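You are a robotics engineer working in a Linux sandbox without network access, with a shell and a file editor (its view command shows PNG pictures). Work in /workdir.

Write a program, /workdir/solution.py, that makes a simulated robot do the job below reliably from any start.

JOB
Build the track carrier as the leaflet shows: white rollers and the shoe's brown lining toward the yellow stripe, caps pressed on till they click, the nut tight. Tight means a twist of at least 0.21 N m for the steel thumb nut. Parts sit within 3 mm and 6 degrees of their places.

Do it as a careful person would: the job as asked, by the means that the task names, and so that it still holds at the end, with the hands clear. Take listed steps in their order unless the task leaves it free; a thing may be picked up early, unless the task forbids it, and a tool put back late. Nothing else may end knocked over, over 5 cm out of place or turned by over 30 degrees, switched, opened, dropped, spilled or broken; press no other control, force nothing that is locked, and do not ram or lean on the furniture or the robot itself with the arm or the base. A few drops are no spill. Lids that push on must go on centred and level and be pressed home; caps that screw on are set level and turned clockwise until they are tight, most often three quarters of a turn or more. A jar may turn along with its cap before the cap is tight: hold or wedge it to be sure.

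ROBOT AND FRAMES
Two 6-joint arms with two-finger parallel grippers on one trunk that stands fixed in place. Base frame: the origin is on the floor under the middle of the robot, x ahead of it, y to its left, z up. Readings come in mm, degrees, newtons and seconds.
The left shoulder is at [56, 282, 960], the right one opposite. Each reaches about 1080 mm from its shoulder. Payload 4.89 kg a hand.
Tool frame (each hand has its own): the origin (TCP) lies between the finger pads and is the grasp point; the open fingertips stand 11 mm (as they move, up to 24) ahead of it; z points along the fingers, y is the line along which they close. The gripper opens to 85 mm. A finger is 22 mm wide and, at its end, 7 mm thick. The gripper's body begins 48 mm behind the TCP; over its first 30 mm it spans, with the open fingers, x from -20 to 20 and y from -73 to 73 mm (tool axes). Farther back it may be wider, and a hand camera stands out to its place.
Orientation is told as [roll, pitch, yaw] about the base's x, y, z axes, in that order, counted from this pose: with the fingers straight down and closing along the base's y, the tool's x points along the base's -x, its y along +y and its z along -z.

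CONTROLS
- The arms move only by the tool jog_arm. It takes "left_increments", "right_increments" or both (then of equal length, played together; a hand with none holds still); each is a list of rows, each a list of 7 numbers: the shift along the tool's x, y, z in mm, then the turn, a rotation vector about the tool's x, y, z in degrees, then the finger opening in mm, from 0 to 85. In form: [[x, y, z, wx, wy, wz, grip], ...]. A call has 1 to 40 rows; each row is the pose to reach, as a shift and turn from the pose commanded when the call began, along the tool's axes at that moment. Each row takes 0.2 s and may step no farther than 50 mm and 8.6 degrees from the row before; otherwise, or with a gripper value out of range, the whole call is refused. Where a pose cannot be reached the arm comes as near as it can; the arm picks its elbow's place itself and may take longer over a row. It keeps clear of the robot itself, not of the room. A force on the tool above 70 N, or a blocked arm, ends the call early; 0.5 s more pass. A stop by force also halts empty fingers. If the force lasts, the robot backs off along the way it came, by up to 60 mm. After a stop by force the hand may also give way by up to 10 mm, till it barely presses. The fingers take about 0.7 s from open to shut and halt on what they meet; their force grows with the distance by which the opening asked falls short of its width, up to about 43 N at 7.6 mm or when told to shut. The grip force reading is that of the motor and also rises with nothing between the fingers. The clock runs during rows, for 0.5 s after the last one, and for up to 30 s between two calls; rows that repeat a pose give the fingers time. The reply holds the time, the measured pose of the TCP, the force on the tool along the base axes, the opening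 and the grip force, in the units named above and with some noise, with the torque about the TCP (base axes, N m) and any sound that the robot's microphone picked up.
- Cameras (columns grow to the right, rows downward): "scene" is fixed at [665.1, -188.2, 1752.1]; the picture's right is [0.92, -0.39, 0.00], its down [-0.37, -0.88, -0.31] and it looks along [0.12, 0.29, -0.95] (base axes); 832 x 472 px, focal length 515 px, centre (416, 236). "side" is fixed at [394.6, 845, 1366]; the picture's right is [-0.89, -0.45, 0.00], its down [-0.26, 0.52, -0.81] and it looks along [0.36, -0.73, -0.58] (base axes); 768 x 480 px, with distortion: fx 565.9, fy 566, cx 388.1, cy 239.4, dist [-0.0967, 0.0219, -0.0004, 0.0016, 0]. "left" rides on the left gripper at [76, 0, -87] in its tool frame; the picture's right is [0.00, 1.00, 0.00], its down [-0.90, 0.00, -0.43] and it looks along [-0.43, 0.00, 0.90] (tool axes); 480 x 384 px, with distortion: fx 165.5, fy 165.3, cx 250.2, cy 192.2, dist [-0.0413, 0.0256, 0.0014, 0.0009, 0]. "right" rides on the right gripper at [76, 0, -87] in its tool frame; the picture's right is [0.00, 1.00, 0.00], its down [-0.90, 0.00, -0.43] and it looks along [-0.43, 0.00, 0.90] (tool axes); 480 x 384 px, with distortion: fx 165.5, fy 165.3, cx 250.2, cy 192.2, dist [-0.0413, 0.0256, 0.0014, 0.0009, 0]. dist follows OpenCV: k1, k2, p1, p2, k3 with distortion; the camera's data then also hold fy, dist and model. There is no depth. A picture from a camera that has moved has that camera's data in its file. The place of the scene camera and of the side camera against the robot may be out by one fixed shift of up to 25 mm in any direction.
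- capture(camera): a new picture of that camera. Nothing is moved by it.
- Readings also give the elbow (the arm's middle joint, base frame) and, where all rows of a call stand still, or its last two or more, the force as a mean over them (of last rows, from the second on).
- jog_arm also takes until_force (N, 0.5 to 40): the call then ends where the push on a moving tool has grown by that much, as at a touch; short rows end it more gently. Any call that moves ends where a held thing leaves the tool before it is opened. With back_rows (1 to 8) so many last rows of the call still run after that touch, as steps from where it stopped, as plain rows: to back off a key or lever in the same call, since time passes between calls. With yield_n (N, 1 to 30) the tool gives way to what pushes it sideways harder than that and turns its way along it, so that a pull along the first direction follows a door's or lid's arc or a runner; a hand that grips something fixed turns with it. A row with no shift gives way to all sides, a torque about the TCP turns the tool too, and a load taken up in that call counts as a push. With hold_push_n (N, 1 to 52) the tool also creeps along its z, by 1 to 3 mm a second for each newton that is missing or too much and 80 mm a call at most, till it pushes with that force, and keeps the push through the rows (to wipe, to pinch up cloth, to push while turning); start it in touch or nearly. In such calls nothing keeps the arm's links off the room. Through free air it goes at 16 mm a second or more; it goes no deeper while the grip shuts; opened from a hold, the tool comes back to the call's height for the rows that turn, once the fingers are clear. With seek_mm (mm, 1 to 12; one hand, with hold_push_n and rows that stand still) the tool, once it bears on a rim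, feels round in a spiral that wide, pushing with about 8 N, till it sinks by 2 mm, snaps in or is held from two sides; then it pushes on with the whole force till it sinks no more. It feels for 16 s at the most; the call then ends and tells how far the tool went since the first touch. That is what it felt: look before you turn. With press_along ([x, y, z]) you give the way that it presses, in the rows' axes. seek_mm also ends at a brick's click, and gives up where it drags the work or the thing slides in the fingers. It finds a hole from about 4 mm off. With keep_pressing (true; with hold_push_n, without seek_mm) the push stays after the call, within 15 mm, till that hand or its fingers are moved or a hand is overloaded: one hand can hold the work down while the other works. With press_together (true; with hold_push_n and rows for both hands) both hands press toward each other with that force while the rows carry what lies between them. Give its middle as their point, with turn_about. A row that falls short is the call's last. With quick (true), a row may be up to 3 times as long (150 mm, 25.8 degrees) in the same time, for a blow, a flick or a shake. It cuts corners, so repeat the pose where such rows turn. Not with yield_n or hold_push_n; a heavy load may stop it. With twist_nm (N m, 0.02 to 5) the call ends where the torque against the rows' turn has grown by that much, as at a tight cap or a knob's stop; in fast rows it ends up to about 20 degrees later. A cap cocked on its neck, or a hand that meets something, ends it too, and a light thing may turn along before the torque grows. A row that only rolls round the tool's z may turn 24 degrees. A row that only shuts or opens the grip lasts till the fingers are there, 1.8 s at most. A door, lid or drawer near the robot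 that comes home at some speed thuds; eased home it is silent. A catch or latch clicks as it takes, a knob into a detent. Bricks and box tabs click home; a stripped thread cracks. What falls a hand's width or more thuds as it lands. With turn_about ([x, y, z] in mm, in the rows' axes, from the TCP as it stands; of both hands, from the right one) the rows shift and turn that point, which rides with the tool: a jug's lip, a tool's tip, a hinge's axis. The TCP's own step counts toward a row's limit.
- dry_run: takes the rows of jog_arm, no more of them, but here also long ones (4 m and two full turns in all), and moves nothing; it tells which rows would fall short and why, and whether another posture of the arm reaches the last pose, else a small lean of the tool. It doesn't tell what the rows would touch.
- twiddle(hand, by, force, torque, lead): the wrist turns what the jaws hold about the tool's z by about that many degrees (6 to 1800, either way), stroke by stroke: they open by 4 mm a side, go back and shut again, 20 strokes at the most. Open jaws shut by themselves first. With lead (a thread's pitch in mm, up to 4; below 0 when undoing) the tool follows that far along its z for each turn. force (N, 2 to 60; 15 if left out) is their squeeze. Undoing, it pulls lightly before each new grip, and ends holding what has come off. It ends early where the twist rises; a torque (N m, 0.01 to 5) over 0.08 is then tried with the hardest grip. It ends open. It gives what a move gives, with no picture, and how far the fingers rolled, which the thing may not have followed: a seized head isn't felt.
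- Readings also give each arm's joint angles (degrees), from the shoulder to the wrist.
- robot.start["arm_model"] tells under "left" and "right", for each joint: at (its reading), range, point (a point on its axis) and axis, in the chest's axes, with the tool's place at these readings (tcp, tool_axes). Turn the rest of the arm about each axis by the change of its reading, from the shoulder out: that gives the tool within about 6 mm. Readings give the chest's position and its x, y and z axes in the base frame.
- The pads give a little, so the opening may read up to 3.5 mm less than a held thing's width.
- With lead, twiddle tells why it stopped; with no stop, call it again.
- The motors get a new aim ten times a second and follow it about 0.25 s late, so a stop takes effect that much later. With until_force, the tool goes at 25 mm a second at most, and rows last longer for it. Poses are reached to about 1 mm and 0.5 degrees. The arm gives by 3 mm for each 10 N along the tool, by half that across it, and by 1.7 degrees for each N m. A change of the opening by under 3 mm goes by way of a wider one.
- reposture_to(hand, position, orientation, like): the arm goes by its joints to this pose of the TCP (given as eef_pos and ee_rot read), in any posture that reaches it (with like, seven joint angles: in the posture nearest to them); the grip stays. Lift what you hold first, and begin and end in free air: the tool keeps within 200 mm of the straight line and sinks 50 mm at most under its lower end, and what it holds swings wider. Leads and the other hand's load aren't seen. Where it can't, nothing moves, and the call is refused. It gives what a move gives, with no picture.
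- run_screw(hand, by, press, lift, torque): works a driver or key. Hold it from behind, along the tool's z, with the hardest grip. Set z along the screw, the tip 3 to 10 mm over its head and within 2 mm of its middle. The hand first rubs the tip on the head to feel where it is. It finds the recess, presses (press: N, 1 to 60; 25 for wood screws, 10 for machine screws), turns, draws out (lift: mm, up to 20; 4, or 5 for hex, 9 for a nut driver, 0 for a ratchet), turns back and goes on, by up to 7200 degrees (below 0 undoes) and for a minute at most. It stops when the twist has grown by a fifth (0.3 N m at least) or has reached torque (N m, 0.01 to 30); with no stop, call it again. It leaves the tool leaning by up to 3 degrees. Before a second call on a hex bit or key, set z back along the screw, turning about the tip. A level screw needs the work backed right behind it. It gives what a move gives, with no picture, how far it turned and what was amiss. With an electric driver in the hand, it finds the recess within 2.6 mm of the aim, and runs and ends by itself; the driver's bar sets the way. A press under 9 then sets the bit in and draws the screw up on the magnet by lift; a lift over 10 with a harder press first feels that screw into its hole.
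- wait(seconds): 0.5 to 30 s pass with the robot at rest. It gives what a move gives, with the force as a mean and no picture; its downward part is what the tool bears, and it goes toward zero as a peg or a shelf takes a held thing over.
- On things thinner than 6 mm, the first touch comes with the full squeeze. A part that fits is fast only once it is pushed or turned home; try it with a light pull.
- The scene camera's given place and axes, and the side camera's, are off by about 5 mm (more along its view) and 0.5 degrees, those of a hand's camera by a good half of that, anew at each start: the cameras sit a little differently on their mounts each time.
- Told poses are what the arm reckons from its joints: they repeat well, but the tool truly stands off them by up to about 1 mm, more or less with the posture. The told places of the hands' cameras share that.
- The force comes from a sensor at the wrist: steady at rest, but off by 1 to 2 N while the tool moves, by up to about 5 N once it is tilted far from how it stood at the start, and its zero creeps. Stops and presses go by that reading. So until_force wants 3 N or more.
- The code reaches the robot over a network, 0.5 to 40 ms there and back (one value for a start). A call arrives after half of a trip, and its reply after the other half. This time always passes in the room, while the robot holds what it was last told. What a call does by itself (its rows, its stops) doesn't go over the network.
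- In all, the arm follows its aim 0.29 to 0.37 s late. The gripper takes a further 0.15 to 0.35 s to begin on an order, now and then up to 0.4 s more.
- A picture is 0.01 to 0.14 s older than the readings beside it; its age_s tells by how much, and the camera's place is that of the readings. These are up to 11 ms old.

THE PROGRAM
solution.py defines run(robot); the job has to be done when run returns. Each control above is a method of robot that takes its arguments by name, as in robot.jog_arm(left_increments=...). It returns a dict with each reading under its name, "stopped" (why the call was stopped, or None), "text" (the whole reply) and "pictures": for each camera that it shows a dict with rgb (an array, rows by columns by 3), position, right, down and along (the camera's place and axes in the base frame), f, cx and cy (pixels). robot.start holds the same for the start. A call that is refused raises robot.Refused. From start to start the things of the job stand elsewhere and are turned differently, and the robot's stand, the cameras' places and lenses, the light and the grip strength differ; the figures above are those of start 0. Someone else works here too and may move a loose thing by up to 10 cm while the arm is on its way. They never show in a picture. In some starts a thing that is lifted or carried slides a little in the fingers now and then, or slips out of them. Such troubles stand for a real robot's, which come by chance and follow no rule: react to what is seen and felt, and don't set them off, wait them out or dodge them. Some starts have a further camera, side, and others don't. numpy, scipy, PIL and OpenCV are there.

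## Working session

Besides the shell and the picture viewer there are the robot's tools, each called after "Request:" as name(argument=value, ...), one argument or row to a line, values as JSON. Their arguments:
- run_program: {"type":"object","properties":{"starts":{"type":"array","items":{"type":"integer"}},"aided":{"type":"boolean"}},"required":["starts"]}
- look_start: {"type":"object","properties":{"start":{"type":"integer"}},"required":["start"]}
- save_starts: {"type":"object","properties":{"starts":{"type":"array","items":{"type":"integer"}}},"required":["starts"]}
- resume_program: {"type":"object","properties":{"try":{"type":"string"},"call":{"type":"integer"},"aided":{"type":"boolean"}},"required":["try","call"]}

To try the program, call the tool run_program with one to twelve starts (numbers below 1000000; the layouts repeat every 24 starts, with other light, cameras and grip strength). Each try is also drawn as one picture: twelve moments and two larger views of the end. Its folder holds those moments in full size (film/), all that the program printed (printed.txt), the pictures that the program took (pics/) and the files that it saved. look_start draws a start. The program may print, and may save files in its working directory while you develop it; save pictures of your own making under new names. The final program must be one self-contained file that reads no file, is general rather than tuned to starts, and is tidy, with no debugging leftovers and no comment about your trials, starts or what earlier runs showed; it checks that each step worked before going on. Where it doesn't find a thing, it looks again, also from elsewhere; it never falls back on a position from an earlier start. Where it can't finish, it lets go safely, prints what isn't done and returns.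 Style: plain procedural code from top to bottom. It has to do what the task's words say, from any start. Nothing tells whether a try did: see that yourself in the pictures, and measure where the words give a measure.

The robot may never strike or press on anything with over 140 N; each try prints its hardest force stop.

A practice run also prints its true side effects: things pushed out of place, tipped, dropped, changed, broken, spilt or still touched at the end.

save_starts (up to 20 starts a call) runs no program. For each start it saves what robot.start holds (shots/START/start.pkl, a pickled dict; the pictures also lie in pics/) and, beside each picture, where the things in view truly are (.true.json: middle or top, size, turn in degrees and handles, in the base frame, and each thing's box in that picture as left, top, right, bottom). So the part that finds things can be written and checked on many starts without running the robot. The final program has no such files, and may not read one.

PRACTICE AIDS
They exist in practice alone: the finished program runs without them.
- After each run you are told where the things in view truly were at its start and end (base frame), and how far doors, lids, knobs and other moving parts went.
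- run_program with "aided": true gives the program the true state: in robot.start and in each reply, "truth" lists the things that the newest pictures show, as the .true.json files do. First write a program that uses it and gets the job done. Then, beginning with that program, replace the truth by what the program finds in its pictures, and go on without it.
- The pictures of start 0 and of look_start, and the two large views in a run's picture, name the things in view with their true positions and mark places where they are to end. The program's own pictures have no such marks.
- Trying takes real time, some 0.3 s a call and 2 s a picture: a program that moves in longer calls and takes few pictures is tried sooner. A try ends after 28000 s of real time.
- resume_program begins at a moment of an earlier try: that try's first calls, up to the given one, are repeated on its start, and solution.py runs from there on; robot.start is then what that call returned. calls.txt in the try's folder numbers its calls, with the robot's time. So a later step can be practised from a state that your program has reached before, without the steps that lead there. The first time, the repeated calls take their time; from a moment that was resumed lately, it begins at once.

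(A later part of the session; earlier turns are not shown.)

Request:
run_program(
  starts=[121,123,132,135,142,126,131,136],
  aided=true,
)

```text
start 121: the program ran to its end; ended at 1381 s after 969 calls; force stops 0; side effects: none; picture: runs/020_start121/film.png
truly, at the start (base frame, mm): carrier deck middle [885.0, 194.0, 773.0], turned -162.0 degrees; grooved steel roller middle [671.0, 245.0, 748.0], turned 53.0 degrees; grooved steel roller middle [896.0, 325.0, 748.0], turned 12.0 degrees; white roller middle [933.0, 524.0, 748.0], turned -32.0 degrees; white roller middle [616.0, 387.0, 748.0], turned -164.0 degrees; green spring middle [850.0, -58.0, 760.0], turned -49.0 degrees; green spring middle [739.0, 218.0, 752.0], turned -5.0 degrees; belt shoe middle [652.0, 65.0, 747.0], turned -41.0 degrees; red axle cap middle [852.0, -215.0, 747.0], turned -118.0 degrees; red axle cap middle [679.0, -28.0, 747.0], turned 108.0 degrees; red axle cap middle [907.0, -155.0, 747.0], turned 83.0 degrees; red axle cap middle [745.0, -195.0, 747.0], turned -160.0 degrees; steel thumb nut middle [945.0, 50.0, 752.0], turned -99.0 degrees; kit board middle [775.0, 390.0, 744.0], turned -90.0 degrees; kit board middle [859.0, 3.0, 744.0], turned -89.0 degrees
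truly, at the end (base frame, mm): carrier deck middle [885.0, 194.0, 773.0], turned -162.0 degrees; grooved steel roller middle [820.0, 136.0, 765.0], turned -27.0 degrees; grooved steel roller middle [972.0, 187.0, 765.0], turned 21.0 degrees; white roller middle [799.0, 201.0, 765.0], turned -43.0 degrees; white roller middle [951.0, 251.0, 765.0], turned -142.0 degrees; green spring middle [919.0, 205.0, 766.0], turned -32.0 degrees; green spring middle [869.0, 203.0, 766.0], turned 34.0 degrees; belt shoe middle [652.0, 65.0, 747.0], turned -41.0 degrees; red axle cap middle [972.0, 186.0, 781.0], turned -18.0 degrees; red axle cap middle [799.0, 201.0, 781.0], turned 126.0 degrees; red axle cap middle [820.0, 136.0, 781.0], turned 127.0 degrees; red axle cap middle [951.0, 251.0, 781.0], turned -103.0 degrees; steel thumb nut middle [945.0, 50.0, 752.0], turned -99.0 degrees; kit board middle [775.0, 390.0, 744.0], turned -90.0 degrees; blue sensor carton middle [695.0, -740.0, 749.0], turned -6.0 degrees; yellow bracket carton middle [800.0, -740.0, 749.0], turned 7.0 degrees
Not done: spring at (35.0, 0.0)
Not done: shoe at (0.0, 0.0)
Not done: nut at (0.0, 0.0)
done 9

start 123: the program ran to its end; ended at 1069 s after 721 calls; force stops 0; side effects: none; picture: runs/020_start123/film.png
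truly, at the start (base frame, mm): carrier deck middle [902.0, 162.0, 773.0], turned -118.0 degrees; grooved steel roller middle [965.0, 346.0, 753.0], turned 154.0 degrees; grooved steel roller middle [694.0, 195.0, 748.0], turned 91.0 degrees; white roller middle [831.0, 504.0, 753.0], turned 155.0 degrees; white roller middle [735.0, 514.0, 748.0], turned 53.0 degrees; green spring middle [685.0, 80.0, 752.0], turned 63.0 degrees; green spring middle [759.0, 172.0, 752.0], turned 128.0 degrees; belt shoe middle [686.0, 354.0, 747.0], turned -136.0 degrees; red axle cap middle [772.0, -161.0, 755.0], turned -14.0 degrees; red axle cap middle [674.0, -13.0, 747.0], turned -179.0 degrees; red axle cap middle [932.0, -218.0, 747.0], turned 160.0 degrees; red axle cap middle [965.0, -30.0, 747.0], turned 173.0 degrees; steel thumb nut middle [652.0, -170.0, 747.0], turned 116.0 degrees; kit board middle [825.0, -110.0, 744.0], turned -90.0 degrees
truly, at the end (base frame, mm): carrier deck middle [903.0, 162.0, 773.0], turned -118.0 degrees; grooved steel roller middle [895.0, 75.0, 765.0], turned 153.0 degrees; grooved steel roller middle [971.0, 216.0, 765.0], turned -35.0 degrees; white roller middle [835.0, 107.0, 765.0], turned 73.0 degrees; white roller middle [911.0, 248.0, 765.0], turned 44.0 degrees; green spring middle [919.0, 193.0, 766.0], turned 12.0 degrees; green spring middle [886.0, 130.0, 766.0], turned 170.0 degrees; belt shoe middle [901.0, 162.0, 785.0], turned -118.0 degrees; red axle cap middle [971.0, 216.0, 781.0], turned 14.0 degrees; red axle cap middle [911.0, 248.0, 781.0], turned -157.0 degrees; red axle cap middle [835.0, 108.0, 781.0], turned -142.0 degrees; red axle cap middle [894.0, 75.0, 781.0], turned -155.0 degrees; steel thumb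 nut middle [903.0, 162.0, 806.0], turned -58.0 degrees; kit board middle [881.0, 405.0, 744.0], turned -97.0 degrees; blue sensor carton middle [745.0, -740.0, 749.0], turned -6.0 degrees; yellow bracket carton middle [850.0, -740.0, 749.0], turned 7.0 degrees
done 12

start 132: the program ran to its end; ended at 1063 s after 734 calls; force stops 0; side effects: none; picture: runs/020_start132/film.png
truly, at the start (base frame, mm): carrier deck middle [832.0, 122.0, 773.0], turned 92.0 degrees; grooved steel roller middle [695.0, 135.0, 748.0], turned 75.0 degrees; grooved steel roller middle [913.0, 483.0, 748.0], turned -44.0 degrees; white roller middle [598.0, 129.0, 748.0], turned -17.0 degrees; white roller middle [690.0, 468.0, 748.0], turned 25.0 degrees; green spring middle [628.0, 207.0, 752.0], turned -123.0 degrees; green spring middle [816.0, -266.0, 760.0], turned 46.0 degrees; belt shoe middle [694.0, 40.0, 747.0], turned 97.0 degrees; red axle cap middle [623.0, -114.0, 747.0], turned 31.0 degrees; red axle cap middle [821.0, -45.0, 747.0], turned 176.0 degrees; red axle cap middle [871.0, -139.0, 747.0], turned -75.0 degrees; red axle cap middle [830.0, -116.0, 755.0], turned -1.0 degrees; steel thumb nut middle [689.0, -137.0, 755.0], turned -102.0 degrees; kit board middle [775.0, 340.0, 744.0], turned -90.0 degrees; kit board middle [756.0, -178.0, 744.0], turned -97.0 degrees
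truly, at the end (base frame, mm): carrier deck middle [832.0, 121.0, 773.0], turned 92.0 degrees; grooved steel roller middle [795.0, 200.0, 765.0], turned 131.0 degrees; grooved steel roller middle [802.0, 40.0, 765.0], turned -63.0 degrees; white roller middle [863.0, 203.0, 765.0], turned 139.0 degrees; white roller middle [870.0, 43.0, 765.0], turned 4.0 degrees; green spring middle [831.0, 157.0, 766.0], turned -159.0 degrees; green spring middle [834.0, 85.0, 766.0], turned -176.0 degrees; belt shoe middle [871.0, 139.0, 771.0], turned 91.0 degrees; red axle cap middle [795.0, 200.0, 781.0], turned 60.0 degrees; red axle cap middle [863.0, 203.0, 781.0], turned -169.0 degrees; red axle cap middle [869.0, 43.0, 781.0], turned -64.0 degrees; red axle cap middle [802.0, 40.0, 781.0], turned 34.0 degrees; steel thumb nut middle [689.0, -137.0, 755.0], turned -102.0 degrees; kit board middle [775.0, 340.0, 744.0], turned -90.0 degrees; blue sensor carton middle [695.0, -790.0, 749.0], turned -6.0 degrees; yellow bracket carton middle [800.0, -790.0, 749.0], turned 7.0 degrees
Not done: shoe at (0.0, 0.0)
Not done: nut at (0.0, 0.0)
done 10

start 135: the program ran to its end; ended at 732 s after 472 calls; force stops 0; side effects: none; picture: runs/020_start135/film.png
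truly, at the start (base frame, mm): carrier deck middle [793.0, 134.0, 773.0], turned -90.0 degrees; grooved steel roller middle [704.0, 313.0, 754.0], turned -118.0 degrees; grooved steel roller middle [892.0, 173.0, 748.0], turned 170.0 degrees; white roller middle [633.0, 292.0, 748.0], turned -144.0 degrees; white roller middle [892.0, 249.0, 748.0], turned 50.0 degrees; green spring middle [684.0, 235.0, 752.0], turned -14.0 degrees; green spring middle [898.0, -157.0, 752.0], turned 143.0 degrees; belt shoe middle [689.0, 80.0, 747.0], turned -90.0 degrees; red axle cap middle [891.0, 63.0, 747.0], turned 19.0 degrees; red axle cap middle [851.0, -94.0, 755.0], turned -34.0 degrees; red axle cap middle [694.0, -253.0, 747.0], turned -175.0 degrees; red axle cap middle [667.0, -82.0, 747.0], turned -86.0 degrees; steel thumb nut middle [775.0, -30.0, 755.0], turned 135.0 degrees; kit board middle [781.0, -94.0, 744.0], turned -100.0 degrees; kit board middle [786.0, 361.0, 744.0], turned -82.0 degrees
truly, at the end (base frame, mm): carrier deck middle [794.0, 129.0, 773.0], turned -90.0 degrees; grooved steel roller middle [829.0, 49.0, 765.0], turned -136.0 degrees; grooved steel roller middle [829.0, 209.0, 765.0], turned -176.0 degrees; white roller middle [761.0, 209.0, 765.0], turned -138.0 degrees; white roller middle [761.0, 49.0, 765.0], turned 46.0 degrees; green spring middle [795.0, 93.0, 766.0], turned -59.0 degrees; green spring middle [794.0, 164.0, 766.0], turned -74.0 degrees; belt shoe middle [792.0, 128.0, 785.0], turned -90.0 degrees; red axle cap middle [761.0, 49.0, 781.0], turned 16.0 degrees; red axle cap middle [828.0, 209.0, 781.0], turned -14.0 degrees; red axle cap middle [829.0, 49.0, 781.0], turned -129.0 degrees; red axle cap middle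 [760.0, 209.0, 781.0], turned 105.0 degrees; steel thumb nut middle [794.0, 129.0, 806.0], turned 158.0 degrees; kit board middle [786.0, 361.0, 744.0], turned -82.0 degrees; blue sensor carton middle [695.0, -740.0, 749.0], turned -6.0 degrees; yellow bracket carton middle [800.0, -740.0, 749.0], turned 7.0 degrees
done 12

start 142: the program ran to its end; ended at 747 s after 521 calls; force stops 0; side effects: none; picture: runs/020_start142/film.png
truly, at the start (base frame, mm): carrier deck middle [835.0, 156.0, 773.0], turned 91.0 degrees; grooved steel roller middle [611.0, 364.0, 756.0], turned 71.0 degrees; grooved steel roller middle [742.0, 570.0, 748.0], turned -180.0 degrees; white roller middle [873.0, 531.0, 748.0], turned -80.0 degrees; white roller middle [702.0, 236.0, 748.0], turned -52.0 degrees; green spring middle [662.0, -87.0, 752.0], turned 180.0 degrees; green spring middle [929.0, 43.0, 752.0], turned -143.0 degrees; belt shoe middle [672.0, 127.0, 747.0], turned -96.0 degrees; red axle cap middle [604.0, 16.0, 747.0], turned -38.0 degrees; red axle cap middle [838.0, -133.0, 755.0], turned -9.0 degrees; red axle cap middle [694.0, -187.0, 747.0], turned 170.0 degrees; red axle cap middle [889.0, -216.0, 747.0], turned -170.0 degrees; steel thumb nut middle [686.0, -15.0, 751.0], turned 99.0 degrees; kit board middle [688.0, 426.0, 744.0], turned -97.0 degrees; kit board middle [772.0, -71.0, 744.0], turned -91.0 degrees
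truly, at the end (base frame, mm): carrier deck middle [836.0, 156.0, 773.0], turned 91.0 degrees; grooved steel roller middle [800.0, 235.0, 765.0], turned 64.0 degrees; grooved steel roller middle [803.0, 76.0, 765.0], turned 165.0 degrees; white roller middle [872.0, 77.0, 765.0], turned -111.0 degrees; white roller middle [868.0, 237.0, 765.0], turned -39.0 degrees; green spring middle [835.0, 192.0, 766.0], turned 158.0 degrees; green spring middle [836.0, 121.0, 766.0], turned 172.0 degrees; belt shoe middle [838.0, 62.0, 767.0], turned 85.0 degrees; red axle cap middle [871.0, 77.0, 781.0], turned -27.0 degrees; red axle cap middle [803.0, 75.0, 781.0], turned 3.0 degrees; red axle cap middle [868.0, 237.0, 781.0], turned -159.0 degrees; red axle cap middle [800.0, 235.0, 781.0], turned -113.0 degrees; steel thumb nut middle [686.0, -15.0, 751.0], turned 99.0 degrees; kit board middle [688.0, 426.0, 744.0], turned -97.0 degrees; blue sensor carton middle [695.0, -690.0, 749.0], turned -6.0 degrees; yellow bracket carton middle [800.0, -690.0, 749.0], turned 7.0 degrees
truly, parts that move: brown mailer left inner wall turns from 90 (shut) to 0 (open) degrees: 0 at the start, 0 to 0 on the way, 0 at the end
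Not done: shoe at (0.0, 0.0)
Not done: nut at (0.0, 0.0)
done 10

start 126: the program ran to its end; ended at 830 s after 519 calls; force stops 0; side effects: none; picture: runs/020_start126/film.png
truly, at the start (base frame, mm): carrier deck middle [794.0, 109.0, 773.0], turned -90.0 degrees; grooved steel roller middle [662.0, 323.0, 748.0], turned -109.0 degrees; grooved steel roller middle [757.0, 257.0, 748.0], turned 110.0 degrees; white roller middle [816.0, 546.0, 748.0], turned 151.0 degrees; white roller middle [627.0, 212.0, 748.0], turned 34.0 degrees; green spring middle [661.0, -138.0, 752.0], turned 124.0 degrees; green spring middle [815.0, 267.0, 752.0], turned 100.0 degrees; belt shoe middle [898.0, 247.0, 747.0], turned -101.0 degrees; red axle cap middle [648.0, 142.0, 747.0], turned -129.0 degrees; red axle cap middle [911.0, 30.0, 747.0], turned 141.0 degrees; red axle cap middle [851.0, -239.0, 747.0], turned -117.0 degrees; red axle cap middle [801.0, -276.0, 747.0], turned 159.0 degrees; steel thumb nut middle [700.0, -259.0, 747.0], turned -175.0 degrees; kit board middle [775.0, 390.0, 744.0], turned -90.0 degrees; kit board middle [801.0, -131.0, 744.0], turned -87.0 degrees
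truly, at the end (base frame, mm): carrier deck middle [794.0, 109.0, 773.0], turned -90.0 degrees; grooved steel roller middle [828.0, 189.0, 765.0], turned -95.0 degrees; grooved steel roller middle [829.0, 29.0, 765.0], turned 158.0 degrees; white roller middle [760.0, 189.0, 765.0], turned 136.0 degrees; white roller middle [761.0, 29.0, 765.0], turned 47.0 degrees; green spring middle [795.0, 73.0, 766.0], turned 106.0 degrees; green spring middle [794.0, 144.0, 766.0], turned 40.0 degrees; belt shoe middle [793.0, 109.0, 785.0], turned -90.0 degrees; red axle cap middle [761.0, 29.0, 781.0], turned -133.0 degrees; red axle cap middle [760.0, 189.0, 781.0], turned -174.0 degrees; red axle cap middle [828.0, 189.0, 781.0], turned 88.0 degrees; red axle cap middle [829.0, 29.0, 781.0], turned -171.0 degrees; steel thumb nut middle [794.0, 109.0, 806.0], turned 6.0 degrees; kit board middle [775.0, 390.0, 744.0], turned -90.0 degrees; blue sensor carton middle [695.0, -740.0, 749.0], turned -6.0 degrees; yellow bracket carton middle [800.0, -740.0, 749.0], turned 7.0 degrees
done 12

start 131: the program ran to its end; ended at 942 s after 620 calls; force stops 0; side effects: none; picture: runs/020_start131/film.png
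truly, at the start (base frame, mm): carrier deck middle [772.0, 126.0, 773.0], turned -97.0 degrees; grooved steel roller middle [900.0, 177.0, 748.0], turned 15.0 degrees; grooved steel roller middle [619.0, 410.0, 748.0], turned 165.0 degrees; white roller middle [642.0, 329.0, 748.0], turned -124.0 degrees; white roller middle [850.0, 476.0, 756.0], turned -145.0 degrees; green spring middle [641.0, 23.0, 752.0], turned 177.0 degrees; green spring middle [592.0, -65.0, 752.0], turned 82.0 degrees; belt shoe middle [636.0, 210.0, 747.0], turned -153.0 degrees; red axle cap middle [671.0, 68.0, 747.0], turned -59.0 degrees; red axle cap middle [821.0, -296.0, 747.0], turned -160.0 degrees; red axle cap middle [606.0, 64.0, 747.0], turned 125.0 degrees; red axle cap middle [905.0, 13.0, 747.0], turned 19.0 degrees; steel thumb nut middle [902.0, -90.0, 747.0], turned -66.0 degrees; kit board middle [790.0, 437.0, 744.0], turned -70.0 degrees; kit board middle [775.0, -110.0, 744.0], turned -90.0 degrees
truly, at the end (base frame, mm): carrier deck middle [772.0, 126.0, 773.0], turned -97.0 degrees; grooved steel roller middle [815.0, 202.0, 765.0], turned 28.0 degrees; grooved steel roller middle [797.0, 43.0, 765.0], turned 105.0 degrees; white roller middle [748.0, 210.0, 765.0], turned -135.0 degrees; white roller middle [729.0, 51.0, 765.0], turned -178.0 degrees; green spring middle [776.0, 162.0, 766.0], turned -43.0 degrees; green spring middle [768.0, 91.0, 766.0], turned 62.0 degrees; belt shoe middle [770.0, 127.0, 785.0], turned -97.0 degrees; red axle cap middle [748.0, 210.0, 781.0], turned -46.0 degrees; red axle cap middle [815.0, 202.0, 781.0], turned -91.0 degrees; red axle cap middle [797.0, 43.0, 781.0], turned 127.0 degrees; red axle cap middle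 [729.0, 51.0, 781.0], turned 42.0 degrees; steel thumb nut middle [772.0, 126.0, 806.0], turned -96.0 degrees; kit board middle [790.0, 437.0, 744.0], turned -70.0 degrees; blue sensor carton middle [695.0, -740.0, 749.0], turned -6.0 degrees; yellow bracket carton middle [800.0, -740.0, 749.0], turned 7.0 degrees
done 12

start 136: the program ran to its end; ended at 968 s after 644 calls; force stops 0; side effects: none; picture: runs/020_start136/film.png
truly, at the start (base frame, mm): carrier deck middle [847.0, 73.0, 773.0], turned 115.0 degrees; grooved steel roller middle [676.0, 182.0, 748.0], turned -94.0 degrees; grooved steel roller middle [659.0, 262.0, 748.0], turned -164.0 degrees; white roller middle [700.0, 98.0, 748.0], turned 175.0 degrees; white roller middle [823.0, 476.0, 748.0], turned -139.0 degrees; green spring middle [985.0, -144.0, 752.0], turned 26.0 degrees; green spring middle [840.0, -135.0, 760.0], turned -100.0 degrees; belt shoe middle [645.0, -26.0, 747.0], turned -175.0 degrees; red axle cap middle [619.0, 43.0, 747.0], turned 119.0 degrees; red axle cap middle [610.0, -122.0, 747.0], turned 161.0 degrees; red axle cap middle [940.0, -182.0, 747.0], turned -126.0 degrees; red axle cap middle [810.0, -86.0, 755.0], turned 87.0 degrees; steel thumb nut middle [657.0, -189.0, 747.0], turned -106.0 degrees; kit board middle [775.0, 340.0, 744.0], turned -90.0 degrees; kit board middle [775.0, -160.0, 744.0], turned -90.0 degrees
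truly, at the end (base frame, mm): carrier deck middle [847.0, 73.0, 773.0], turned 115.0 degrees; grooved steel roller middle [851.0, -14.0, 765.0], turned -80.0 degrees; grooved steel roller middle [783.0, 131.0, 765.0], turned -150.0 degrees; white roller middle [912.0, 15.0, 765.0], turned 48.0 degrees; white roller middle [844.0, 160.0, 765.0], turned -11.0 degrees; green spring middle [862.0, 41.0, 766.0], turned 38.0 degrees; green spring middle [832.0, 105.0, 766.0], turned -133.0 degrees; belt shoe middle [849.0, 73.0, 785.0], turned 115.0 degrees; red axle cap middle [844.0, 160.0, 781.0], turned 121.0 degrees; red axle cap middle [912.0, 15.0, 781.0], turned 141.0 degrees; red axle cap middle [782.0, 131.0, 781.0], turned -74.0 degrees; red axle cap middle [851.0, -14.0, 781.0], turned 93.0 degrees; steel thumb nut middle [847.0, 73.0, 806.0], turned -124.0 degrees; kit board middle [775.0, 340.0, 744.0], turned -90.0 degrees; blue sensor carton middle [695.0, -790.0, 749.0], turned -6.0 degrees; yellow bracket carton middle [800.0, -790.0, 749.0], turned 7.0 degrees
done 12
```

```bash
cd /workdir/dev; python sm.py 020 121,123,132,135,142,126,131,136 200 | grep -v "SURVEY\|BEARS" | cut -c1-130 | awk '/^==/{n=0} {if(n++<26)print}'
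```

```text
== 020_start121 1380 END done 9 pics 375 real 1510 cpu 109
   122 grooved(80,34) FORCED DROP (-79, 49)
   125 grooved(80,34) LOST ON THE WAY
   205 grooved(80,34) REJECTED grooved roller [982.5 185. 748. ] 0.31 # 55 | tilt 0 m 0.32 sup 3 # 55 l ('T', array([-0.2, -0.2, -
   216 grooved(80,34) REJECTED grooved roller [662.5 27.5 748. ] 0.28 # 58 | tilt 90 m 0.13 sup 2 # 58 l ('T', array([-276.3, -97.
   224 grooved(80,34) REJECTED grooved roller [617.5 82.5 748. ] 0.26 # 61 | tilt 90 m 0.15 sup 2 # 61 l ('T', array([-338.6, -41.
   268 grooved(80,34) REJECTED grooved roller [982.5 187.5 748. ] 0.24 # 76 | tilt 0 m 0.31 sup 3 # 76 l ('T', array([-0.4, -0.6, 
   277 grooved(80,34) MOVE l [110.4 -48. ] -> -19 32 [697.5 140. 740. ] c 32
   290 grooved(80,34) PICK FAILED [(51.3, -0.3, 0), (51.3, 2.9, 1), (51.3, 0.1, 0)] [-0. 0.9] 0.14 # 81
   303 grooved(80,34) MOVE l [109.3 -48. ] -> -19 32 [697.5 140. 740. ] c 67
   433 cap(-80,34) MOVE r [-12.9 0. ] -> 10 0 [ 625. -117.5 740. ] c 4
   502 cap(80,34) MOVE r [-21.3 0. ] -> 27 0 [685. 137.5 740. ] c 6
   549 cap(80,34) FORCED DROP (-2, 3)
   552 cap(80,34) LOST ON THE WAY
   739 spring(35,0) FORCED DROP (14, -13)
   742 spring(35,0) LOST ON THE WAY
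   786 spring(35,0) NO PLAN
   794 spring(35,0) REJECTED spring [1070. 625. 748.] 0.85 # 174
   837 spring(35,0) NO PLAN
   884 spring(35,0) NO PLAN
   892 spring(35,0) REJECTED spring [1067.5 625. 748. ] 0.88 # 207
   936 spring(35,0) NO PLAN
   946 spring(35,0) REJECTED spring [1070. 625. 748.] 0.83 # 225
   990 spring(35,0) NO PLAN
   1037 spring(35,0) NO PLAN
   1045 spring(35,0) REJECTED spring [1070. 625. 748.] 0.89 # 258
== 020_start123 1069 END done 12 pics 229 real 1184 cpu 72
   90 grooved(-80,34) FORCED DROP (-81, -18)
   93 grooved(-80,34) LOST ON THE WAY
   165 grooved(80,34) MOVE l [-6.6 8. ] -> -10 23 [797.5 240. 740. ] c 5
   248 white(80,-34) MOVE l [ 87.2 -16. ] -> 11 3 [745. 490. 740.] c 4
   290 white(80,-34) FORCED DROP (-21, -30)
   292 white(80,-34) LOST ON THE WAY
   398 cap(80,34) MOVE r [-2.5 24. ] -> 18 24 [732.5 30. 740. ] c 6
   440 cap(80,34) LINE UP FAILED 0.0
   443 cap(80,34) LOST ON THE WAY
   552 cap(80,-34) MOVE r [-13.5 0. ] -> 18 0 [727.5 25. 740. ] c 5
   599 cap(80,-34) FORCED DROP (-29, 19)
   602 cap(80,-34) LOST ON THE WAY
   646 cap(80,-34) MOVE l [-25. 16.] -> -10 16 [775. 235. 740.] c 266
   653 cap(80,-34) PICK FAILED [(27.9, -0.5, 0), (27.9, 11.7, 1), (27.9, -0.6, 0)] [-0.6 -1. ] 0.31 # 142
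   660 cap(80,-34) MOVE l [-25. 8.] -> -10 8 [775. 235. 740.] c 286
   725 spring(-35,0) ! ['move'] stopped in row 9 (left hand): the held thing left the tool; the commanded pose is now the measured
   729 spring(-35,0) FORCED DROP (-15, -3)
   732 spring(-35,0) LOST ON THE WAY
   773 spring(-35,0) MOVE l [ 67.3 -56. ] -> -25 32 [737.5 50. 740. ] c 14
   912 nut(0,0) FORCED DROP (-42, -22)
   914 nut(0,0) LOST ON THE WAY
   958 nut(0,0) MOVE l [ 63.5 -56. ] -> -13 32 [747.5 197.5 740. ] c 23
   972 nut(0,0) LOST ON THE WAY
   1016 nut(0,0) MOVE l [ 88.5 -56. ] -> -8 32 [742.5 262.5 740. ] c 10
== 020_start126 830 END done 12 pics 158 real 903 cpu 54
   92 grooved(-80,34) FORCED DROP (33, 28)
   95 grooved(-80,34) LOST ON THE WAY
   139 grooved(-80,34) REJECTED grooved roller [825. 75. 748.] 0.7 # 37
   315 cap(-80,34) MOVE r [-74.7 -56. ] -> 13 32 [625. -82.5 740. ] c 14
   353 cap(-80,34) MOVE l [-166.6 32. ] -> 15 -56 [625. -22.5 740. ] c 19
   423 cap(80,34) MOVE r [-5.3 0. ] -> 13 0 [662.5 -75. 740. ] c 5
   652 nut(0,0) MOVE l [-56.5 8. ] -> -39 8 [ 630. -110. 740.] c 4
   686 nut(0,0) ! ['move'] stopped in row 1 (left hand): the held thing left the tool; the commanded pose is now the measured one
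   690 nut(0,0) FORCED DROP (77, 25)
   693 nut(0,0) LOST ON THE WAY
   738 nut(0,0) MOVE r [ -8.4 -56. ] -> 21 32 [630. 17.5 740. ] c 21
   778 nut(0,0) MOVE l [ 20.4 -48. ] -> -25 32 [630. 77.5 740. ] c 13
== 020_start131 942 END done 12 pics 191 real 1053 cpu 61
   120 grooved(80,34) FORCED DROP (86, 2)
   123 grooved(80,34) LOST ON THE WAY
   261 cap(-80,34) MOVE r [-6.8 0. ] -> 9 0 [ 635. -122.5 740. ] c 5
   308 cap(-80,34) FORCED DROP (-108, 15)
   311 cap(-80,34) LOST ON THE WAY
   352 cap(-80,34) MOVE l [91.5 24. ] -> 19 -56 [697.5 300. 740. ] c 16
   426 cap(80,34) FORCED DROP (4, -44)
   428 cap(80,34) LOST ON THE WAY
   573 spring(-35,0) FORCED DROP (98, -32)
   576 spring(-35,0) LOST ON THE WAY
   619 spring(-35,0) MOVE r [-96.4 -56. ] -> 19 32 [622.5 -10. 740. ] c 15
   760 nut(0,0) MOVE r [6.8 0. ] -> 11 0 [ 630. -110. 740.] c 5
   807 nut(0,0) FORCED DROP (-9, 22)
   810 nut(0,0) LOST ON THE WAY
   852 nut(0,0) MOVE l [103.2 -56. ] -> -5 32 [812.5 295. 740. ] c 28
   885 nut(0,0) MOVE l [151.4 24. ] -> 19 -56 [700. 292.5 740. ] c 38
== 020_start132 1063 END done 10 pics 260 real 1156 cpu 68
   120 grooved(80,34) FORCED DROP (-32, -35)
   123 grooved(80,34) LOST ON THE WAY
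   244 white(80,-34) FORCED DROP (-3, -12)
   247 white(80,-34) LOST ON THE WAY
   334 cap(-80,34) FORCED DROP (-39, 45)
   337 cap(-80,34) LOST ON THE WAY
   519 spring(-35,0) MOVE r [-4.5 0. ] -> 10 0 [ 625. -117.5 740. ] c 4
   565 spring(-35,0) FORCED DROP (-109, 0)
   568 spring(-35,0) LOST ON THE WAY
   613 spring(-35,0) MOVE r [-93.7 -56. ] -> 16 32 [625. -47.5 740. ] c 18
   739 shoe(0,0) FORCED DROP (16, -39)
   742 shoe(0,0) LOST ON THE WAY
   783 shoe(0,0) REJECTED shoe [875. 137.5 748. ] 0.95 # 167 | tilt 0 m 0.33 sup 2 # 167 l ('T', array([ 3.5, 0.1, -9.8]), 
   828 shoe(0,0) REJECTED shoe [875. 140. 748.] 0.92 # 182 | tilt 0 m 0.11 sup 2 # 182 l ('T', array([ 5.1, 23.5, -9.8]),
   836 shoe(0,0) REJECTED shoe [835. 582.5 748. ] 0.3 # 185
   844 shoe(0,0) REJECTED shoe [975. 612.5 748. ] 0.27 # 188
   856 shoe(0,0) REJECTED shoe [ 970. -425. 748.] 0.25 # 191
   898 shoe(0,0) REJECTED shoe [872.5 135. 748. ] 0.93 # 206 | tilt 0 m 0.35 sup 1 # 206 l ('T', array([ 3.8, 0.4, -9.8]), 
   911 shoe(0,0) REJECTED shoe [ 950. -315. 748.] 0.25 # 209
   924 shoe(0,0) REJECTED shoe [955. 492.5 748. ] 0.22 # 212
   937 shoe(0,0) REJECTED shoe [ 810. -295. 748.] 0.16 # 215
   949 shoe(0,0) REJECTED shoe [815. 462.5 748. ] 0.15 # 218
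   992 shoe(0,0) REJECTED shoe [877.5 140. 748. ] 0.96 # 233 | tilt 0 m 0.32 sup 1 # 233 l ('T', array([ 3.3, 0.1, -9.8]), 
   1002 shoe(0,0) REJECTED shoe [985. 182.5 748. ] 0.31 # 236
   1008 shoe(0,0) REJECTED shoe [982.5 500. 748. ] 0.3 # 239
== 020_start135 732 END done 12 pics 144 real 796 cpu 48
   103 grooved(80,34) MOVE l [7.3 0. ] -> 3 -18 [637.5 375. 740. ] c 3
   279 cap(-80,-34) MOVE r [-24. -56.] -> 17 32 [627.5 -32.5 740. ] c 8
   320 cap(-80,-34) MOVE l [-164.8 32. ] -> 33 -56 [ 627.5 -115. 740. ] c 16
   420 spring(-35,0) MOVE r [2.6 0. ] -> 15 0 [622.5 -57.5 740. ] c 5
   467 spring(-35,0) FORCED DROP (-95, 25)
   470 spring(-35,0) LOST ON THE WAY
   515 spring(-35,0) MOVE l [ 49.8 -56. ] -> -8 32 [625. 262.5 740. ] c 266
   554 spring(-35,0) DECK MOVED 4.7 [795.2 128.5 754.2 -90. ] # 104
   639 nut(0,0) REJECTED nut [1075. 600. 748.] 0.83 # 119
   664 nut(0,0) FORCED DROP (-12, -53)
   667 nut(0,0) LOST ON THE WAY
== 020_start136 968 END done 12 pics 212 real 1092 cpu 59
   155 white(-80,-34) FORCED DROP (-73, 11)
   158 white(-80,-34) LOST ON THE WAY
   251 white(80,-34) FORCED DROP (59, 59)
   254 white(80,-34) LOST ON THE WAY
   366 white(80,-34) REJECTED white roller [835. 125. 748.] 0.25 # 95
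   373 white(80,-34) REJECTED white roller [922.5 12.5 748. ] 0.23 # 98 | tilt 0 m 0.37 sup 3 # 98 l ('T', array([-0.3, 0.9, -2.8]
   382 white(80,-34) MOVE l [-107.8 -48. ] -> -22 32 [627.5 120. 740. ] c 16
   478 cap(80,34) MOVE r [-23.3 8. ] -> 22 8 [680. 67.5 740. ] c 7
   558 cap(-80,-34) FORCED DROP (31, -39)
   561 cap(-80,-34) LOST ON THE WAY
   649 cap(80,-34) FORCED DROP (-77, -53)
   652 cap(80,-34) LOST ON THE WAY
   732 spring(-35,0) MOVE r [ 2.6 16. ] -> 10 16 [ 625. -117.5 740. ] c 8
   894 nut(0,0) FORCED DROP (-30, -43)
   897 nut(0,0) LOST ON THE WAY
== 020_start142 747 END done 10 pics 187 real 832 cpu 47
   242 cap(80,34) MOVE r [-1.1 0. ] -> 8 0 [ 625. -142.5 740. ] c 6
   454 shoe(0,0) FORCED DROP (-77, 1)
   457 shoe(0,0) LOST ON THE WAY
   500 shoe(0,0) REJECTED shoe [845. 67.5 748. ] 0.97 # 100 | tilt 0 m 0.24 sup 1 # 100 l ('T', array([ 1.3, 17.6, -5.8]),
   542 shoe(0,0) REJECTED shoe [840. 62.5 748. ] 0.94 # 115 | tilt 0 m 0.24 sup 1 # 115 l ('T', array([ 2. , 8.1, -5.8]), 
   550 shoe(0,0) REJECTED shoe [982.5 502.5 748. ] 0.27 # 118
   594 shoe(0,0) REJECTED shoe [840. 65. 748.] 0.94 # 133 | tilt 0 m 0.24 sup 1 # 133 l ('T', array([ 1.8, 7.2, -5.8]), 
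   606 shoe(0,0) REJECTED shoe [ 972.5 -417.5 748. ] 0.28 # 136
   619 shoe(0,0) REJECTED shoe [975. 615. 748.] 0.27 # 139
   626 shoe(0,0) REJECTED shoe [835. 585. 748.] 0.26 # 142
   639 shoe(0,0) REJECTED shoe [ 977.5 -182.5 748. ] 0.21 # 145
   678 shoe(0,0) REJECTED shoe [845. 67.5 748. ] 0.97 # 160 | tilt 0 m 0.25 sup 1 # 160 l ('T', array([ 2.8, 7.5, -5.8]), 
   686 shoe(0,0) REJECTED shoe [952.5 500. 748. ] 0.26 # 163
   694 shoe(0,0) REJECTED shoe [875. 710. 748.] 0.23 # 166
   701 shoe(0,0) REJECTED shoe [732.5 680. 748. ] 0.23 # 169
   713 shoe(0,0) REJECTED shoe [ 950. -307.5 748. ] 0.22 # 172
   742 shoe(0,0) STEP FAILED
```

```bash
cd /workdir/dev; ls -la; cat build.sh; wc -l p*.py
```

```text
total 154328
drwxr-xr-x 3 agent agent      4096 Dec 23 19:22 .
drwxr-xr-x 9 agent agent      4096 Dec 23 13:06 ..
-rw-r--r-- 1 agent agent      1490 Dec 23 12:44 ba.pkl
drwxr-xr-x 2 agent agent      4096 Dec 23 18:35 bak
-rw-r--r-- 1 agent agent      2208 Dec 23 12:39 base0.py
-rwxr-xr-x 1 agent agent       145 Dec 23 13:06 build.sh
-rw-r--r-- 1 agent agent      1956 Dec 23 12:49 collect.py
-rw-r--r-- 1 agent agent      6176 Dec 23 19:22 dbg.py
-rw-r--r-- 1 agent agent       237 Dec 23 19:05 ed.py
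-rw-r--r-- 1 agent agent      3716 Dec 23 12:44 fit0.py
-rw-r--r-- 1 agent agent      1332 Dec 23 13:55 g1.py
-rw-r--r-- 1 agent agent      1978 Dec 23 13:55 g2.py
-rw-r--r-- 1 agent agent       714 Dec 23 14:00 g3.py
-rw-r--r-- 1 agent agent      2188 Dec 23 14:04 g4.py
-rw-r--r-- 1 agent agent       628 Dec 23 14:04 g5.py
-rw-r--r-- 1 agent agent      1213 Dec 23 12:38 geo.py
-rw-r--r-- 1 agent agent 157762963 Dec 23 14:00 groups.pkl
-rw-r--r-- 1 agent agent      1111 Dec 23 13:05 lay.py
-rw-r--r-- 1 agent agent      1672 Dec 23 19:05 lib.py
-rw-r--r-- 1 agent agent       588 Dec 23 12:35 mont.py
-rw-r--r-- 1 agent agent      1461 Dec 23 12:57 mounts.pkl
-rw-r--r-- 1 agent agent      6733 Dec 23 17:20 p1_motion.py
-rw-r--r-- 1 agent agent     11281 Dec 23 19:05 p2_vision.py
-rw-r--r-- 1 agent agent     12826 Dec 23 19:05 p3_models.py
-rw-r--r-- 1 agent agent     17494 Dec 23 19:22 p4_finding.py
-rw-r--r-- 1 agent agent     10938 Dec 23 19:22 p5_planning.py
-rw-r--r-- 1 agent agent     13029 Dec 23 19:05 p6_handling.py
-rw-r--r-- 1 agent agent      1143 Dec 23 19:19 q.py
-rw-r--r-- 1 agent agent       266 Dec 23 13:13 s1.py
-rw-r--r-- 1 agent agent      1479 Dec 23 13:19 s2.py
-rw-r--r-- 1 agent agent      1284 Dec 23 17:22 sm.py
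-rw-r--r-- 1 agent agent       522 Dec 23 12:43 t1.py
-rw-r--r-- 1 agent agent      1304 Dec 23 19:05 t10.py
-rw-r--r-- 1 agent agent       740 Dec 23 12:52 t2.py
-rw-r--r-- 1 agent agent      2215 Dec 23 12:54 t3.py
-rw-r--r-- 1 agent agent       934 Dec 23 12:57 t4.py
-rw-r--r-- 1 agent agent      1759 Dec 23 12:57 t5.py
-rw-r--r-- 1 agent agent      1046 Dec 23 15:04 t6.py
-rw-r--r-- 1 agent agent      1723 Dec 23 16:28 t7.py
-rw-r--r-- 1 agent agent      2571 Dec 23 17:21 t8.py
-rw-r--r-- 1 agent agent       574 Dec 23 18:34 t9.py
-rw-r--r-- 1 agent agent      2501 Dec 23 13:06 x1.py
-rw-r--r-- 1 agent agent      3203 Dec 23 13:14 x2.py
-rw-r--r-- 1 agent agent      4124 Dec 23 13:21 x3.py
-rw-r--r-- 1 agent agent       987 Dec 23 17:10 x4.py
-rw-r--r-- 1 agent agent      1480 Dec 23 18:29 x5.py
-rw-r--r-- 1 agent agent      1509 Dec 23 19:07 x6.py
-rw-r--r-- 1 agent agent       944 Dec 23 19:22 x7.py
-rw-r--r-- 1 agent agent      2123 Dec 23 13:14 xlib.py
#!/bin/bash
cd /workdir/dev; cat p[0-9]_*.py "$@" > ../solution.py; python3 -m py_compile ../solution.py && echo built $(wc -l < ../solution.py)
  176 p1_motion.py
  212 p2_vision.py
  234 p3_models.py
  338 p4_finding.py
  194 p5_planning.py
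  311 p6_handling.py
 1465 total
```

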